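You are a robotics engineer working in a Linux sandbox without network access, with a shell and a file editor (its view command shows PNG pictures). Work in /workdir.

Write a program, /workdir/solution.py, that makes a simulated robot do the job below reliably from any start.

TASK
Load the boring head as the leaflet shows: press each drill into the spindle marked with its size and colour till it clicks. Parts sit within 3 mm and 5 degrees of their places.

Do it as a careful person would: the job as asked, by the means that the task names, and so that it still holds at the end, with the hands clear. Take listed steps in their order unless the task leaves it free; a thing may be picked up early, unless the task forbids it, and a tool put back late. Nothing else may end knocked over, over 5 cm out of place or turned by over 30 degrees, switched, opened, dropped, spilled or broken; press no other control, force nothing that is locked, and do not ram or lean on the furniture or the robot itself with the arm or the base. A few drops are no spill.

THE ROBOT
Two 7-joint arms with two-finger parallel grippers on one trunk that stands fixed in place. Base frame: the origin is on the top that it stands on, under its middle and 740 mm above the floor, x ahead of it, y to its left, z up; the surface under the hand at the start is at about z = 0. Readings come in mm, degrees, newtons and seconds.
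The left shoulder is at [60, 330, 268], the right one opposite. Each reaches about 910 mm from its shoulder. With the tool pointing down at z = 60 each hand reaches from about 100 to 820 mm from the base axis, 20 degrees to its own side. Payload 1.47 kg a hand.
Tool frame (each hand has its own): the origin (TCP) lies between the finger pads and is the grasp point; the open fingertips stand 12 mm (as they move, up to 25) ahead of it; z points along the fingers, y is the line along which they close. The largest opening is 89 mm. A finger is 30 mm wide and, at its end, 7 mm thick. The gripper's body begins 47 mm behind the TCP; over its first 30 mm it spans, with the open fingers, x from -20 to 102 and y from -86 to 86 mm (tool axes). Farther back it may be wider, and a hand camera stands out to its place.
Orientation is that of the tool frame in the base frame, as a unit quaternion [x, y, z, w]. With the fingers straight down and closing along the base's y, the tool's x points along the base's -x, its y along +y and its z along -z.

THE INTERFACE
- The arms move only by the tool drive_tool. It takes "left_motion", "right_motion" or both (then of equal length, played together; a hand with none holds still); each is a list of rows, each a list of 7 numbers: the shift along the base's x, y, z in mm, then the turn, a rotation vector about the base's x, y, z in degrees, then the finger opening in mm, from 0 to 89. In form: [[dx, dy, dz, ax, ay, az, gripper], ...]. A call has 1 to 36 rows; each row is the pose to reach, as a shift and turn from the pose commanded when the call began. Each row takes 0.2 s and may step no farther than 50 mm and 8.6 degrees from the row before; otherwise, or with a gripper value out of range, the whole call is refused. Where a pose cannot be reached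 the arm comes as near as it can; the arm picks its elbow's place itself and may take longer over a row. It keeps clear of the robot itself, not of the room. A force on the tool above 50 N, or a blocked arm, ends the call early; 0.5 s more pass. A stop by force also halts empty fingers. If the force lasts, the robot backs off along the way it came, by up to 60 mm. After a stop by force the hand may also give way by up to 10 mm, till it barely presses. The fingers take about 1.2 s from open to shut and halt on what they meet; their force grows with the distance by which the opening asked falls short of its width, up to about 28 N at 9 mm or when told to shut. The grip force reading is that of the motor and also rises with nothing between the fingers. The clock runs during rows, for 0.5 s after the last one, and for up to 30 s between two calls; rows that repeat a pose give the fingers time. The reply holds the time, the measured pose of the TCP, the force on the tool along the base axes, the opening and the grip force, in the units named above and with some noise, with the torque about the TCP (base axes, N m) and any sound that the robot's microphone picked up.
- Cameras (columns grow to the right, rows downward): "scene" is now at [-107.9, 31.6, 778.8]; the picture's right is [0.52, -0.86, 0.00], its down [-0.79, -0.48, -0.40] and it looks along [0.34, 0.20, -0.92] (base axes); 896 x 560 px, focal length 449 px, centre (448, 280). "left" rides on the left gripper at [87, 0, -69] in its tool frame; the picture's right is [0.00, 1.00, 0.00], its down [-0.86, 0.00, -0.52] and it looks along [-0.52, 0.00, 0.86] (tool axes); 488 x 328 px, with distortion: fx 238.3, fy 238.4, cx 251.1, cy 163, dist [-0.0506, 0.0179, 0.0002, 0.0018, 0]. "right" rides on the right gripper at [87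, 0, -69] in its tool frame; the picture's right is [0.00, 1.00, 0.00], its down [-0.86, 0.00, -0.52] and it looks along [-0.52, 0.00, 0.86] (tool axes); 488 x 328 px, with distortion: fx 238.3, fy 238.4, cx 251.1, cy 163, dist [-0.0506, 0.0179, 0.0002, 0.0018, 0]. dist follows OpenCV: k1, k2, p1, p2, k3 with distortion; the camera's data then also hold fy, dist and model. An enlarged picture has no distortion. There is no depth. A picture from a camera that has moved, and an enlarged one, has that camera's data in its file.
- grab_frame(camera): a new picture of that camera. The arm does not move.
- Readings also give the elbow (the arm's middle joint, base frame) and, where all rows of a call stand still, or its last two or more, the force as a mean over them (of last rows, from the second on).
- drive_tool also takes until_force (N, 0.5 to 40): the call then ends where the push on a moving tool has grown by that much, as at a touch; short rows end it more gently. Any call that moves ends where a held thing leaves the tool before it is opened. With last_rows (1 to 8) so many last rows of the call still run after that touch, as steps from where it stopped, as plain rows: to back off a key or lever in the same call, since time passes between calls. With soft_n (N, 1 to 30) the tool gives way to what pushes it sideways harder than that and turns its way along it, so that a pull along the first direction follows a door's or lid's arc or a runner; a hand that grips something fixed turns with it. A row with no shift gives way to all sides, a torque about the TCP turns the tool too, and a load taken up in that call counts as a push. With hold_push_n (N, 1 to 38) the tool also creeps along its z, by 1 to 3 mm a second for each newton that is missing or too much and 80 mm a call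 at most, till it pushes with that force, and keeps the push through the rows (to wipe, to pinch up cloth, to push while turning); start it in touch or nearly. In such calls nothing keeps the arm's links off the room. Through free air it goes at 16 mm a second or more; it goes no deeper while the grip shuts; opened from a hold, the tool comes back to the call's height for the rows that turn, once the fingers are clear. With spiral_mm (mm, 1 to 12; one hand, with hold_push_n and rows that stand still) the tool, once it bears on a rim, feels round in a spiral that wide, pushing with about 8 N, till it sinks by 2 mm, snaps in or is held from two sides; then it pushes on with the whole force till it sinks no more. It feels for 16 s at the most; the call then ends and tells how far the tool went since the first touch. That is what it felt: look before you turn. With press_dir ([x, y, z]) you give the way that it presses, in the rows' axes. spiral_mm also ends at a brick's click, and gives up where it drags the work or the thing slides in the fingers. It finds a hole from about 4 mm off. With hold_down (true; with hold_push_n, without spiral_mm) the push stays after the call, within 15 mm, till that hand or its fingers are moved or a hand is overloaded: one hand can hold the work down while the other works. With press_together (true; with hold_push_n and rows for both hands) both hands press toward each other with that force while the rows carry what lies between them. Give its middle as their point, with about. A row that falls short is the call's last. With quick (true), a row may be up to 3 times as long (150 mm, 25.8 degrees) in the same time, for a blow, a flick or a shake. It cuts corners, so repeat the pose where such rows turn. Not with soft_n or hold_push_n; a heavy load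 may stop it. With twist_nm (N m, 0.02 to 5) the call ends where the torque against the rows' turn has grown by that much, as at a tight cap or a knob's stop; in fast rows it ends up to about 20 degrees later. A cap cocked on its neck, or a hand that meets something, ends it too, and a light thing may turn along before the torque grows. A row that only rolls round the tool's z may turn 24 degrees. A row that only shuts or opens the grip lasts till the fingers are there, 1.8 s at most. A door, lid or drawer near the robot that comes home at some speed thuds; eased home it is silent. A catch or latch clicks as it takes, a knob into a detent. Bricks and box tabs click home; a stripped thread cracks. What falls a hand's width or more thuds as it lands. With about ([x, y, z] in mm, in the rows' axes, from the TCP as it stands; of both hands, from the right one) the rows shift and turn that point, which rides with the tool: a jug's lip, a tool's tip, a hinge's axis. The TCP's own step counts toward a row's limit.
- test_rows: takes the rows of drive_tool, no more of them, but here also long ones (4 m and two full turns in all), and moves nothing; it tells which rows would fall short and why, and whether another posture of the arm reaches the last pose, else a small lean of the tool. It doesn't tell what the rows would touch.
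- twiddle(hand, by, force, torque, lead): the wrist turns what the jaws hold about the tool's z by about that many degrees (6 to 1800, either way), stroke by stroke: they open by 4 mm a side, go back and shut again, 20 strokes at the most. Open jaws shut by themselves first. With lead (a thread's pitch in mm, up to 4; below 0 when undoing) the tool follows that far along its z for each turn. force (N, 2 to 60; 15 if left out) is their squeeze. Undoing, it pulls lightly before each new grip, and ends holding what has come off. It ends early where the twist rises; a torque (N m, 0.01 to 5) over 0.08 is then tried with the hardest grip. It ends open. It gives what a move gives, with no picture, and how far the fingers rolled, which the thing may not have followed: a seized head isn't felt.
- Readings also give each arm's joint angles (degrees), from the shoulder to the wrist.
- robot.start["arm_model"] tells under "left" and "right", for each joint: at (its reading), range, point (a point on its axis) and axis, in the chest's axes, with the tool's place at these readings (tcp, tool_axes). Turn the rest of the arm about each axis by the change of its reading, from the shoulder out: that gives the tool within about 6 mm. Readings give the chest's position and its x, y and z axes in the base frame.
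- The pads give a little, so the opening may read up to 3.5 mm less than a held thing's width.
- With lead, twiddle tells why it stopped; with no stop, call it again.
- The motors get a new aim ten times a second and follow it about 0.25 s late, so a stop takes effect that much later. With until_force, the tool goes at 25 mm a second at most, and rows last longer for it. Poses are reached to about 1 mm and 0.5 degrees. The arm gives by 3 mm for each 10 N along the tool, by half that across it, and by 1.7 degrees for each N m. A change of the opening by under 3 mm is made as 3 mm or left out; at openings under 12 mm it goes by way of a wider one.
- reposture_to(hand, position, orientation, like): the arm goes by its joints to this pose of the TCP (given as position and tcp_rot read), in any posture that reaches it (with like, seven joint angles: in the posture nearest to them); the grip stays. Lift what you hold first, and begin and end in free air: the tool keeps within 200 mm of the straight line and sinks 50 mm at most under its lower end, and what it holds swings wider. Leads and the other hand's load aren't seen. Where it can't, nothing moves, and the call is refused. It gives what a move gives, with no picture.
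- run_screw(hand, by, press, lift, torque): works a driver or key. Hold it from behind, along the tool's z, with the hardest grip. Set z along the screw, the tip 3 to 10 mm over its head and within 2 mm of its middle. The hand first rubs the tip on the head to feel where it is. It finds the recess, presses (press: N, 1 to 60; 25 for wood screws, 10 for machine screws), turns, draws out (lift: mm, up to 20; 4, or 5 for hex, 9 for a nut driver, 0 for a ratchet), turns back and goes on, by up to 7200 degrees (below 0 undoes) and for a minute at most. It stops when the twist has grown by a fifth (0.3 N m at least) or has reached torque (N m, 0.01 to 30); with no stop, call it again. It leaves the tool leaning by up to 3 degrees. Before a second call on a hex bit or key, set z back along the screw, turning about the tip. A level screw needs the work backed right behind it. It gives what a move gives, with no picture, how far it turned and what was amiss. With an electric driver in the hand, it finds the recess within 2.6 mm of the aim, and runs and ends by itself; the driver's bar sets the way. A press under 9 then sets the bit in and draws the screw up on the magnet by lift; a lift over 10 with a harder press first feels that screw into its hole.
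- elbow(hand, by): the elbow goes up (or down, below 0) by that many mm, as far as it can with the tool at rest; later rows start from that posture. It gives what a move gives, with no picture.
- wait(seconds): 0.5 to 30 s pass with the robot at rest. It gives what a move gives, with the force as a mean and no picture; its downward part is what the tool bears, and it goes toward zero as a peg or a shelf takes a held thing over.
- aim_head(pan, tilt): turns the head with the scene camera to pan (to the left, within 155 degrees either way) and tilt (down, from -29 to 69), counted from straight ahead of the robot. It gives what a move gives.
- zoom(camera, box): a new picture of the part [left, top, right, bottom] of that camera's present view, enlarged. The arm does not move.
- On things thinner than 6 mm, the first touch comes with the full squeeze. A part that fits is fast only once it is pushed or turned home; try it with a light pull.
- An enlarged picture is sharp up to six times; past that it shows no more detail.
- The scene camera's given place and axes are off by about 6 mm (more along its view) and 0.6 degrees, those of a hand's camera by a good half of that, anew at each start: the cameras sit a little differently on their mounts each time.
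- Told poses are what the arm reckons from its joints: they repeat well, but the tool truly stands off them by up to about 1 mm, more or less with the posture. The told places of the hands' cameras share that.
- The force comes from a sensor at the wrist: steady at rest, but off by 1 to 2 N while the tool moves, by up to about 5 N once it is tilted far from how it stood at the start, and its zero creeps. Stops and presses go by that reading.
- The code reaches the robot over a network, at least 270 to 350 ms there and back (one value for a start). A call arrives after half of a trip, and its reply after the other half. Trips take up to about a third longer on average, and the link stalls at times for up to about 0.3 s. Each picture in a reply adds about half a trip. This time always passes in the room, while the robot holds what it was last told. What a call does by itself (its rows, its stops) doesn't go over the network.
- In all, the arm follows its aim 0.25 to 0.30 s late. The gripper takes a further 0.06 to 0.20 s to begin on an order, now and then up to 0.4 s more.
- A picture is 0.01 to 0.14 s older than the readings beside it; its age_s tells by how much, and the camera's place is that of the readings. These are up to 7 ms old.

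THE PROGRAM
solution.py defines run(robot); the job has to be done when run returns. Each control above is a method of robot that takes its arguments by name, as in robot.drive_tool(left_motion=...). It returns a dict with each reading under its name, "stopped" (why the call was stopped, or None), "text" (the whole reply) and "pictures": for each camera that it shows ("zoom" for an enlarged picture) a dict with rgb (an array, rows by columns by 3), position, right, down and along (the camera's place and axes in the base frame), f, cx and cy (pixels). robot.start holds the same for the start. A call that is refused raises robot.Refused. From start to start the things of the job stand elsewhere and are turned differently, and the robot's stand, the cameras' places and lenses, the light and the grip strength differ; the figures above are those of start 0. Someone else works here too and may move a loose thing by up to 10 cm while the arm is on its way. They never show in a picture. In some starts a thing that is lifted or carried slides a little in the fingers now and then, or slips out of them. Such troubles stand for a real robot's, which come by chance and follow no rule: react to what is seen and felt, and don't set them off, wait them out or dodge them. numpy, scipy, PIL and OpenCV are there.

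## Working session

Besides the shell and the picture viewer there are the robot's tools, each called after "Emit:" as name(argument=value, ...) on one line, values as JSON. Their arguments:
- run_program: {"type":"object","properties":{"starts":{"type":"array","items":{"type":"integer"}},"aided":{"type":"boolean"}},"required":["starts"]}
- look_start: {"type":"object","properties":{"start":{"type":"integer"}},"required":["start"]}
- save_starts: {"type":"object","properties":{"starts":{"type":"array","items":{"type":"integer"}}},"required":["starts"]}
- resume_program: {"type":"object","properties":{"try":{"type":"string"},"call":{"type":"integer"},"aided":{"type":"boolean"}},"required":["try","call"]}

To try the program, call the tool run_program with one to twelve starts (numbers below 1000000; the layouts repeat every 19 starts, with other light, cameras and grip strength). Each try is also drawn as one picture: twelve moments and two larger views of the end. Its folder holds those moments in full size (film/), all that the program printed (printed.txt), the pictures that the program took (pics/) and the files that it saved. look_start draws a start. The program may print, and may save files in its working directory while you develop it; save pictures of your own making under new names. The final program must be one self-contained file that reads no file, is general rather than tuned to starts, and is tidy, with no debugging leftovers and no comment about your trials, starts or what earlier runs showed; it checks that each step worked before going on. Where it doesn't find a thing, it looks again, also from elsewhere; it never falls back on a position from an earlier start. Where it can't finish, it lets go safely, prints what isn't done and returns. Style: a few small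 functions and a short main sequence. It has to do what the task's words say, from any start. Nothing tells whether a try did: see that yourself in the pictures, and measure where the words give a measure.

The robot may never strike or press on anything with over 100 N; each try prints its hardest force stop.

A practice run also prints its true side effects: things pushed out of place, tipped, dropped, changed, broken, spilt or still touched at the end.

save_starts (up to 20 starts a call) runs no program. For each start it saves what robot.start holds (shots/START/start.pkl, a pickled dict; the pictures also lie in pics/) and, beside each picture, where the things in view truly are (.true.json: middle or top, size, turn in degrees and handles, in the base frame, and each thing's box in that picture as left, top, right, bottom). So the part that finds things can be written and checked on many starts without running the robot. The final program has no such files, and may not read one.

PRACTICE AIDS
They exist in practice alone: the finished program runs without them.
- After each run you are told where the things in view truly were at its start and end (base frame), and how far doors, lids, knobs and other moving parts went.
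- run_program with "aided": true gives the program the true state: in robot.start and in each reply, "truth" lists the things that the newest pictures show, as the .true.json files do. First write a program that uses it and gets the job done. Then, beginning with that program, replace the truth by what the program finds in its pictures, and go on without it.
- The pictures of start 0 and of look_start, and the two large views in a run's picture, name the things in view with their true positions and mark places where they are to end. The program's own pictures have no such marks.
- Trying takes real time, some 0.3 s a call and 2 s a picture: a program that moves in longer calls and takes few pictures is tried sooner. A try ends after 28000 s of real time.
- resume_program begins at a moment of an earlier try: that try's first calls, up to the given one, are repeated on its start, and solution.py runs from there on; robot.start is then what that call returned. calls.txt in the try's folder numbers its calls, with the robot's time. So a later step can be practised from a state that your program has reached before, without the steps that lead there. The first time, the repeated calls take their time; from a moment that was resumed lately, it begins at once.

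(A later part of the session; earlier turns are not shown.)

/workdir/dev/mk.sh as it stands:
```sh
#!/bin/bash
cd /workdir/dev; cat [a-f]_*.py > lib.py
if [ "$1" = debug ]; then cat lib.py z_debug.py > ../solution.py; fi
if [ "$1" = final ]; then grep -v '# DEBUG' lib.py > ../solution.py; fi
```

Emit:
run_program(starts=[202,203,204,205,206,207,208,209,210,211,212,214], aided=false)

```text
start 202: the program ran to its end; ended at 922 s after 393 calls; force stops 0; side effects: none; picture: runs/031_start202/film.png
truly, at the start (base frame, mm): thick drill middle [203.0, -113.0, 55.0], turned -113.0 degrees; thin drill middle [317.0, -139.0, 10.0], turned -45.0 degrees; thin drill middle [318.0, -316.0, 10.0], turned -33.0 degrees; thin drill middle [177.0, -33.0, 10.0], turned 32.0 degrees; thick drill middle [263.0, -112.0, 55.0], turned -113.0 degrees; cam borer middle [121.0, -51.0, 10.0], turned 138.0 degrees; hinge borer middle [85.0, -110.0, 13.0], turned 36.0 degrees; boring head leaflet middle [538.0, 74.0, 133.0], turned -69.0 degrees; torch middle [590.0, -430.0, 22.0], turned -110.0 degrees; drill block middle [218.0, -147.0, 15.0], turned -113.0 degrees
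truly, at the end (base frame, mm): thick drill middle [320.0, 108.0, 114.0], turned -113.0 degrees; thin drill middle [320.0, 204.0, 106.0], turned -7.0 degrees; thin drill middle [320.0, 172.0, 106.0], turned -9.0 degrees; thin drill middle [320.0, 140.0, 106.0], turned -7.0 degrees; thick drill middle [320.0, 236.0, 114.0], turned -83.0 degrees; cam borer middle [320.0, 76.0, 109.0], turned 12.0 degrees; hinge borer middle [320.0, 44.0, 111.0], turned -80.0 degrees; folding rule middle [550.0, 520.0, 17.0], turned -78.0 degrees; torch middle [590.0, -430.0, 22.0], turned -110.0 degrees; drill block middle [218.0, -147.0, 15.0], turned -113.0 degrees
All seven drills are home.

start 203: the program ran to its end; ended at 1300 s after 499 calls; force stops 0; side effects: none; picture: runs/031_start203/film.png
truly, at the start (base frame, mm): thick drill middle [142.0, -125.0, 55.0], turned -90.0 degrees; thin drill middle [142.0, -225.0, 47.0], turned 125.0 degrees; thin drill middle [252.0, -127.0, 10.0], turned 58.0 degrees; thin drill middle [115.0, -31.0, 10.0], turned 167.0 degrees; thick drill middle [197.0, -100.0, 55.0], turned -90.0 degrees; cam borer middle [186.0, -290.0, 10.0], turned -24.0 degrees; hinge borer middle [35.0, -179.0, 13.0], turned 32.0 degrees; boring head leaflet middle [482.0, 26.0, 133.0], turned -87.0 degrees; torch middle [440.0, -430.0, 22.0], turned -110.0 degrees; collet box middle [560.0, -510.0, 20.0], turned -97.0 degrees; chuck box middle [560.0, -360.0, 25.0], turned -86.0 degrees; drill block middle [170.0, -150.0, 15.0], turned -90.0 degrees
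truly, at the end (base frame, mm): thick drill middle [170.0, 108.0, 114.0], turned 11.0 degrees; thin drill middle [421.0, -357.0, 10.0], turned 13.0 degrees; thin drill middle [252.0, -127.0, 10.0], turned 58.0 degrees; thin drill middle [115.0, -31.0, 10.0], turned 167.0 degrees; thick drill middle [170.0, 236.0, 114.0], turned 120.0 degrees; cam borer middle [186.0, -290.0, 10.0], turned -24.0 degrees; hinge borer middle [35.0, -179.0, 13.0], turned 32.0 degrees; folding rule middle [400.0, 520.0, 17.0], turned -78.0 degrees; torch middle [440.0, -430.0, 22.0], turned -110.0 degrees; stop pin box middle [560.0, 380.0, 23.0], turned -95.0 degrees; chuck box middle [560.0, -360.0, 25.0], turned -86.0 degrees; steel parts dish middle [530.0, 560.0, 21.0], turned -90.0 degrees; collet box middle [560.0, -510.0, 20.0], turned -97.0 degrees; drill block middle [170.0, -150.0, 15.0], turned -90.0 degrees
Spindle 5: the black 8 mm drill slipped out of the left hand.
Spindle 2: the red 5 mm drill is not where it was expected.
Spindle 2: the red 5 mm drill is not where it was expected.
Spindle 2: the red 5 mm drill is not where it was expected.
Spindle 2: the red 5 mm drill is not where it was expected.
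Spindle 2: the red 5 mm drill slipped out of the left hand.
Spindle 2: the red 5 mm drill is not where it was expected.
Spindle 2: the red 5 mm drill is not where it was expected.
Spindle 2: the right hand got no proper hold of the red 5 mm drill.
Spindle 2: the right hand was stopped on its way.
Spindle 2: the right hand was stopped on its way.
Not done: the red 5 mm drill is not home in spindle 2.
Not done: the red 5 mm drill is not home in spindle 4.
Not done: the black 5 mm drill is not home in spindle 3.
Not done: the red 15 mm borer is not home in spindle 6.
Not done: the black 35 mm borer is not home in spindle 7.

start 204: the program ran to its end; ended at 1031 s after 448 calls; force stops 0; side effects: none; picture: runs/031_start204/film.png
truly, at the start (base frame, mm): thick drill middle [180.0, -37.0, 55.0], turned -96.0 degrees; thin drill middle [322.0, -212.0, 10.0], turned 45.0 degrees; thin drill middle [141.0, -21.0, 10.0], turned -88.0 degrees; thin drill middle [298.0, -4.0, 10.0], turned 142.0 degrees; thick drill middle [237.0, -17.0, 55.0], turned -96.0 degrees; cam borer middle [121.0, -140.0, 10.0], turned 165.0 degrees; hinge borer middle [102.0, -183.0, 13.0], turned 2.0 degrees; boring head leaflet middle [495.0, 128.0, 133.0], turned -95.0 degrees; torch middle [490.0, -380.0, 22.0], turned -110.0 degrees; chuck box middle [610.0, -310.0, 25.0], turned -86.0 degrees; drill block middle [205.0, -64.0, 15.0], turned -96.0 degrees; collet box middle [610.0, -460.0, 20.0], turned -97.0 degrees
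truly, at the end (base frame, mm): thick drill middle [220.0, 286.0, 114.0], turned -7.0 degrees; thin drill middle [220.0, 254.0, 106.0], turned 6.0 degrees; thin drill middle [220.0, 222.0, 106.0], turned -24.0 degrees; thin drill middle [220.0, 190.0, 106.0], turned -107.0 degrees; thick drill middle [220.0, 158.0, 114.0], turned -98.0 degrees; cam borer middle [220.0, 126.0, 109.0], turned -11.0 degrees; hinge borer middle [220.0, 93.0, 111.0], turned -90.0 degrees; torch middle [490.0, -380.0, 22.0], turned -110.0 degrees; folding rule middle [450.0, 570.0, 17.0], turned -78.0 degrees; boring head leaflet middle [495.0, 128.0, 133.0], turned -95.0 degrees; stop pin box middle [610.0, 430.0, 23.0], turned -95.0 degrees; collet box middle [610.0, -460.0, 20.0], turned -97.0 degrees
Spindle 4: the right hand got no proper hold of the red 5 mm drill.
Spindle 6: the red 15 mm borer is not where it was expected.
All seven drills are home.

start 205: the program ran to its end; ended at 810 s after 358 calls; force stops 0; side effects: none; picture: runs/031_start205/film.png
truly, at the start (base frame, mm): thick drill middle [212.0, 109.0, 55.0], turned -86.0 degrees; thin drill middle [114.0, 70.0, 10.0], turned 64.0 degrees; thin drill middle [315.0, -9.0, 10.0], turned -106.0 degrees; thin drill middle [313.0, 102.0, 10.0], turned -106.0 degrees; thick drill middle [265.0, 137.0, 55.0], turned -86.0 degrees; cam borer middle [326.0, 55.0, 10.0], turned -52.0 degrees; hinge borer middle [117.0, -46.0, 13.0], turned -173.0 degrees; boring head leaflet middle [510.0, 250.0, 133.0], turned -96.0 degrees; chuck box middle [610.0, -160.0, 25.0], turned -86.0 degrees; torch middle [490.0, -230.0, 22.0], turned -110.0 degrees; folding rule middle [450.0, 720.0, 17.0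], turned -78.0 degrees; drill block middle [241.0, 86.0, 15.0], turned -86.0 degrees; stop pin box middle [610.0, 580.0, 23.0], turned -95.0 degrees
truly, at the end (base frame, mm): thick drill middle [220.0, 308.0, 114.0], turned -56.0 degrees; thin drill middle [220.0, 404.0, 106.0], turned -5.0 degrees; thin drill middle [220.0, 372.0, 106.0], turned 3.0 degrees; thin drill middle [220.0, 340.0, 106.0], turned -11.0 degrees; thick drill middle [220.0, 436.0, 114.0], turned -86.0 degrees; cam borer middle [220.0, 276.0, 109.0], turned -12.0 degrees; hinge borer middle [220.0, 244.0, 111.0], turned -90.0 degrees; boring head leaflet middle [510.0, 250.0, 133.0], turned -96.0 degrees; torch middle [490.0, -230.0, 22.0], turned -110.0 degrees; small roller middle [270.0, -730.0, 24.0], turned -90.0 degrees; paint brush middle [460.0, -650.0, 8.0], turned -98.0 degrees; duct tape middle [590.0, -570.0, 24.0], turned -90.0 degrees
All seven drills are home.

start 206: the program ran to its end; ended at 876 s after 392 calls; force stops 0; side effects: none; picture: runs/031_start206/film.png
truly, at the start (base frame, mm): thick drill middle [242.0, -75.0, 55.0], turned -90.0 degrees; thin drill middle [147.0, -10.0, 10.0], turned 94.0 degrees; thin drill middle [156.0, -204.0, 10.0], turned -23.0 degrees; thin drill middle [377.0, -161.0, 10.0], turned -149.0 degrees; thick drill middle [297.0, -50.0, 55.0], turned -90.0 degrees; cam borer middle [283.0, -243.0, 10.0], turned -79.0 degrees; hinge borer middle [347.0, -18.0, 13.0], turned 2.0 degrees; boring head leaflet middle [505.0, 131.0, 133.0], turned -98.0 degrees; drill block middle [270.0, -100.0, 15.0], turned -90.0 degrees; torch middle [540.0, -380.0, 22.0], turned -110.0 degrees; chuck box middle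 [660.0, -310.0, 25.0], turned -86.0 degrees; collet box middle [660.0, -460.0, 20.0], turned -97.0 degrees
truly, at the end (base frame, mm): thick drill middle [270.0, 157.0, 114.0], turned -89.0 degrees; thin drill middle [270.0, 254.0, 106.0], turned 12.0 degrees; thin drill middle [270.0, 222.0, 106.0], turned -66.0 degrees; thin drill middle [270.0, 190.0, 106.0], turned 0.0 degrees; thick drill middle [270.0, 286.0, 114.0], turned -90.0 degrees; cam borer middle [270.0, 126.0, 109.0], turned -13.0 degrees; hinge borer middle [270.0, 93.0, 111.0], turned -90.0 degrees; torch middle [540.0, -380.0, 22.0], turned -110.0 degrees; folding rule middle [500.0, 570.0, 17.0], turned -78.0 degrees; boring head leaflet middle [505.0, 131.0, 133.0], turned -98.0 degrees
Spindle 3: the right hand got no proper hold of the black 5 mm drill.
All seven drills are home.

start 207: the program ran to its end; ended at 857 s after 382 calls; force stops 0; side effects: none; picture: runs/031_start207/film.png
truly, at the start (base frame, mm): thick drill middle [316.0, -16.0, 55.0], turned -111.0 degrees; thin drill middle [363.0, -164.0, 10.0], turned 16.0 degrees; thin drill middle [172.0, -181.0, 10.0], turned -91.0 degrees; thin drill middle [187.0, -125.0, 10.0], turned 83.0 degrees; thick drill middle [376.0, -12.0, 55.0], turned -111.0 degrees; cam borer middle [173.0, 75.0, 10.0], turned -142.0 degrees; hinge borer middle [276.0, -168.0, 13.0], turned -77.0 degrees; boring head leaflet middle [574.0, 96.0, 133.0], turned -98.0 degrees; drill block middle [333.0, -49.0, 15.0], turned -111.0 degrees; torch middle [540.0, -330.0, 22.0], turned -110.0 degrees
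truly, at the end (base frame, mm): thick drill middle [270.0, 336.0, 114.0], turned -78.0 degrees; thin drill middle [270.0, 240.0, 106.0], turned -14.0 degrees; thin drill middle [270.0, 272.0, 106.0], turned -11.0 degrees; thin drill middle [270.0, 304.0, 106.0], turned -11.0 degrees; thick drill middle [270.0, 208.0, 114.0], turned -104.0 degrees; cam borer middle [270.0, 175.0, 109.0], turned -12.0 degrees; hinge borer middle [270.0, 143.0, 111.0], turned -90.0 degrees; torch middle [540.0, -330.0, 22.0], turned -110.0 degrees; folding rule middle [500.0, 620.0, 17.0], turned -78.0 degrees
Spindle 6: the red 15 mm borer slipped out of the right hand.
All seven drills are home.

start 208: the program ran to its end; ended at 926 s after 415 calls; force stops 0; side effects: none; picture: runs/031_start208/film.png
truly, at the start (base frame, mm): thick drill middle [314.0, -52.0, 55.0], turned -86.0 degrees; thin drill middle [183.0, -251.0, 10.0], turned 9.0 degrees; thin drill middle [238.0, -219.0, 10.0], turned -6.0 degrees; thin drill middle [186.0, 25.0, 10.0], turned -123.0 degrees; thick drill middle [367.0, -23.0, 55.0], turned -86.0 degrees; cam borer middle [248.0, -264.0, 10.0], turned -51.0 degrees; hinge borer middle [345.0, 65.0, 13.0], turned 102.0 degrees; drill block middle [343.0, -74.0, 15.0], turned -86.0 degrees; boring head leaflet middle [598.0, 132.0, 133.0], turned -90.0 degrees; torch middle [540.0, -380.0, 22.0], turned -110.0 degrees; chuck box middle [660.0, -310.0, 25.0], turned -86.0 degrees
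truly, at the end (base frame, mm): thick drill middle [270.0, 158.0, 114.0], turned -84.0 degrees; thin drill middle [270.0, 190.0, 106.0], turned -14.0 degrees; thin drill middle [270.0, 222.0, 106.0], turned -11.0 degrees; thin drill middle [270.0, 254.0, 106.0], turned -1.0 degrees; thick drill middle [270.0, 286.0, 114.0], turned -85.0 degrees; cam borer middle [270.0, 125.0, 109.0], turned -12.0 degrees; hinge borer middle [270.0, 94.0, 111.0], turned 174.0 degrees; torch middle [540.0, -380.0, 22.0], turned -110.0 degrees; folding rule middle [500.0, 570.0, 17.0], turned -78.0 degrees
Spindle 7: the black 35 mm borer is not where it was expected.
All seven drills are home.

start 209: the program ran to its end; ended at 1052 s after 459 calls; force stops 0; side effects: none; picture: runs/031_start209/film.png
truly, at the start (base frame, mm): thick drill middle [198.0, 16.0, 55.0], turned -89.0 degrees; thin drill middle [346.0, 58.0, 10.0], turned -125.0 degrees; thin drill middle [171.0, -115.0, 10.0], turned -79.0 degrees; thin drill middle [331.0, -63.0, 10.0], turned 4.0 degrees; thick drill middle [253.0, 42.0, 55.0], turned -89.0 degrees; cam borer middle [305.0, 119.0, 10.0], turned 76.0 degrees; hinge borer middle [107.0, -73.0, 13.0], turned 14.0 degrees; boring head leaflet middle [513.0, 134.0, 133.0], turned -93.0 degrees; drill block middle [226.0, -9.0, 15.0], turned -89.0 degrees; torch middle [490.0, -280.0, 22.0], turned -110.0 degrees; chuck box middle [610.0, -210.0, 25.0], turned -86.0 degrees
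truly, at the end (base frame, mm): thick drill middle [220.0, 258.0, 114.0], turned -59.0 degrees; thin drill middle [220.0, 290.0, 106.0], turned 56.0 degrees; thin drill middle [220.0, 322.0, 106.0], turned -17.0 degrees; thin drill middle [220.0, 354.0, 106.0], turned -1.0 degrees; thick drill middle [220.0, 386.0, 114.0], turned -58.0 degrees; cam borer middle [220.0, 226.0, 109.0], turned 13.0 degrees; hinge borer middle [220.0, 194.0, 111.0], turned 168.0 degrees; torch middle [490.0, -280.0, 22.0], turned -110.0 degrees; folding rule middle [450.0, 670.0, 17.0], turned -78.0 degrees; boring head leaflet middle [513.0, 134.0, 133.0], turned -93.0 degrees
Spindle 2: the right hand got no proper hold of the red 5 mm drill.
Spindle 7: the black 35 mm borer slipped out of the right hand.
Spindle 7: the black 35 mm borer slipped out of the right hand.
Spindle 7: the black 35 mm borer slipped out of the right hand.
All seven drills are home.

start 210: the program ran to its end; ended at 931 s after 405 calls; force stops 0; side effects: none; picture: runs/031_start210/film.png
truly, at the start (base frame, mm): thick drill middle [211.0, -96.0, 55.0], turned -76.0 degrees; thin drill middle [340.0, -195.0, 10.0], turned -145.0 degrees; thin drill middle [188.0, 40.0, 18.0], turned 3.0 degrees; thin drill middle [217.0, -250.0, 10.0], turned -9.0 degrees; thick drill middle [258.0, -59.0, 55.0], turned -76.0 degrees; cam borer middle [121.0, 4.0, 10.0], turned 95.0 degrees; hinge borer middle [147.0, -150.0, 13.0], turned 95.0 degrees; drill block middle [244.0, -114.0, 15.0], turned -76.0 degrees; boring head leaflet middle [547.0, 121.0, 133.0], turned -88.0 degrees; torch middle [490.0, -380.0, 22.0], turned -110.0 degrees; chuck box middle [610.0, -310.0, 25.0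], turned -86.0 degrees
truly, at the end (base frame, mm): thick drill middle [220.0, 157.0, 114.0], turned -77.0 degrees; thin drill middle [220.0, 190.0, 106.0], turned -34.0 degrees; thin drill middle [220.0, 222.0, 106.0], turned -11.0 degrees; thin drill middle [220.0, 254.0, 106.0], turned -14.0 degrees; thick drill middle [220.0, 286.0, 114.0], turned -46.0 degrees; cam borer middle [220.0, 126.0, 109.0], turned -12.0 degrees; hinge borer middle [220.0, 93.0, 111.0], turned -89.0 degrees; torch middle [490.0, -380.0, 22.0], turned -110.0 degrees; folding rule middle [450.0, 570.0, 17.0], turned -78.0 degrees; stop pin box middle [610.0, 430.0, 23.0], turned -95.0 degrees; collet box middle [610.0, -460.0, 20.0], turned -97.0 degrees
All seven drills are home.

start 211: the program ran to its end; ended at 929 s after 415 calls; force stops 0; side effects: none; picture: runs/031_start211/film.png
truly, at the start (base frame, mm): thick drill middle [193.0, 25.0, 55.0], turned -90.0 degrees; thin drill middle [286.0, 57.0, 10.0], turned 105.0 degrees; thin drill middle [152.0, 144.0, 10.0], turned -176.0 degrees; thin drill middle [131.0, -18.0, 10.0], turned -175.0 degrees; thick drill middle [248.0, 50.0, 55.0], turned -90.0 degrees; cam borer middle [320.0, -82.0, 10.0], turned -65.0 degrees; hinge borer middle [127.0, 42.0, 13.0], turned -175.0 degrees; boring head leaflet middle [448.0, 230.0, 133.0], turned -99.0 degrees; folding rule middle [450.0, 670.0, 17.0], turned -78.0 degrees; stop pin box middle [610.0, 530.0, 23.0], turned -95.0 degrees; drill block middle [220.0, 0.0, 15.0], turned -90.0 degrees; steel parts dish middle [580.0, 710.0, 21.0], turned -90.0 degrees
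truly, at the end (base frame, mm): thick drill middle [220.0, 386.0, 114.0], turned -59.0 degrees; thin drill middle [220.0, 290.0, 106.0], turned -9.0 degrees; thin drill middle [220.0, 322.0, 106.0], turned 79.0 degrees; thin drill middle [220.0, 354.0, 106.0], turned 14.0 degrees; thick drill middle [220.0, 258.0, 114.0], turned -59.0 degrees; cam borer middle [220.0, 226.0, 109.0], turned -23.0 degrees; hinge borer middle [220.0, 194.0, 111.0], turned -90.0 degrees; boring head leaflet middle [448.0, 230.0, 133.0], turned -99.0 degrees; torch middle [490.0, -280.0, 22.0], turned -110.0 degrees; folding rule middle [450.0, 670.0, 17.0], turned -78.0 degrees
All seven drills are home.

start 212: the program ran to its end; ended at 4995 s after 1300 calls; force stops 0; side effects: none; picture: runs/031_start212/film.png
truly, at the start (base frame, mm): thick drill middle [248.0, 65.0, 55.0], turned -93.0 degrees; thin drill middle [155.0, 31.0, 10.0], turned -19.0 degrees; thin drill middle [324.0, -88.0, 10.0], turned 148.0 degrees; thin drill middle [298.0, 195.0, 18.0], turned -180.0 degrees; thick drill middle [304.0, 88.0, 55.0], turned -93.0 degrees; cam borer middle [396.0, 112.0, 10.0], turned -40.0 degrees; hinge borer middle [196.0, -74.0, 13.0], turned 1.0 degrees; boring head leaflet middle [589.0, 297.0, 133.0], turned -85.0 degrees; drill block middle [274.0, 39.0, 15.0], turned -93.0 degrees; torch middle [540.0, -230.0, 22.0], turned -110.0 degrees; chuck box middle [660.0, -160.0, 25.0], turned -86.0 degrees
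truly, at the end (base frame, mm): thick drill middle [270.0, 436.0, 114.0], turned -93.0 degrees; thin drill middle [155.0, 31.0, 10.0], turned -19.0 degrees; thin drill middle [324.0, -88.0, 10.0], turned 148.0 degrees; thin drill middle [298.0, 195.0, 18.0], turned -180.0 degrees; thick drill middle [307.0, 144.0, 33.0], turned 149.0 degrees; cam borer middle [396.0, 112.0, 10.0], turned -40.0 degrees; hinge borer middle [196.0, -74.0, 13.0], turned 1.0 degrees; boring head leaflet middle [589.0, 297.0, 133.0], turned -85.0 degrees; small roller middle [320.0, -730.0, 24.0], turned -90.0 degrees; torch middle [540.0, -230.0, 22.0], turned -110.0 degrees; paint brush middle [510.0, -650.0, 8.0], turned -98.0 degrees
Spindle 1: the black 8 mm drill slipped out of the left hand.
Spindle 5: no black 8 mm drill was found.
Spindle 5: no black 8 mm drill was found.
Spindle 5: no black 8 mm drill was found.
Spindle 5: no black 8 mm drill was found.
Spindle 5: no black 8 mm drill was found.
Spindle 5: no black 8 mm drill was found.
Spindle 5: no black 8 mm drill was found.
Spindle 5: no black 8 mm drill was found.
Spindle 5: no black 8 mm drill was found.
Spindle 5: no black 8 mm drill was found.
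Not done: the black 8 mm drill is not home in spindle 5.
Not done: the red 5 mm drill is not home in spindle 2.
Not done: the red 5 mm drill is not home in spindle 4.
Not done: the black 5 mm drill is not home in spindle 3.
Not done: the red 15 mm borer is not home in spindle 6.
Not done: the black 35 mm borer is not home in spindle 7.

start 214: the program ran to its end; ended at 1116 s after 463 calls; force stops 0; side effects: none; picture: runs/031_start214/film.png
truly, at the start (base frame, mm): thick drill middle [242.0, -75.0, 55.0], turned -90.0 degrees; thin drill middle [154.0, -80.0, 10.0], turned 69.0 degrees; thin drill middle [309.0, -246.0, 10.0], turned 125.0 degrees; thin drill middle [198.0, -117.0, 10.0], turned -110.0 degrees; thick drill middle [297.0, -50.0, 55.0], turned -90.0 degrees; cam borer middle [166.0, -19.0, 10.0], turned -150.0 degrees; hinge borer middle [282.0, 47.0, 21.0], turned 89.0 degrees; torch middle [540.0, -380.0, 22.0], turned -110.0 degrees; boring head leaflet middle [510.0, 21.0, 133.0], turned -100.0 degrees; drill block middle [270.0, -100.0, 15.0], turned -90.0 degrees; chuck box middle [660.0, -310.0, 25.0], turned -86.0 degrees; collet box middle [660.0, -460.0, 20.0], turned -97.0 degrees
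truly, at the end (base frame, mm): thick drill middle [270.0, 157.0, 114.0], turned 78.0 degrees; thin drill middle [270.0, 190.0, 106.0], turned -14.0 degrees; thin drill middle [270.0, 222.0, 106.0], turned 11.0 degrees; thin drill middle [270.0, 254.0, 106.0], turned -12.0 degrees; thick drill middle [270.0, 286.0, 114.0], turned -90.0 degrees; cam borer middle [270.0, 126.0, 109.0], turned -12.0 degrees; hinge borer middle [270.0, 93.0, 111.0], turned -90.0 degrees; torch middle [540.0, -380.0, 22.0], turned -110.0 degrees; folding rule middle [500.0, 570.0, 17.0], turned -78.0 degrees
Spindle 1: the black 8 mm drill slipped out of the left hand.
Spindle 5: the black 8 mm drill slipped out of the right hand.
Spindle 3: the black 5 mm drill slipped in the right hand.
Spindle 7: the black 35 mm borer slipped out of the right hand.
All seven drills are home.
```

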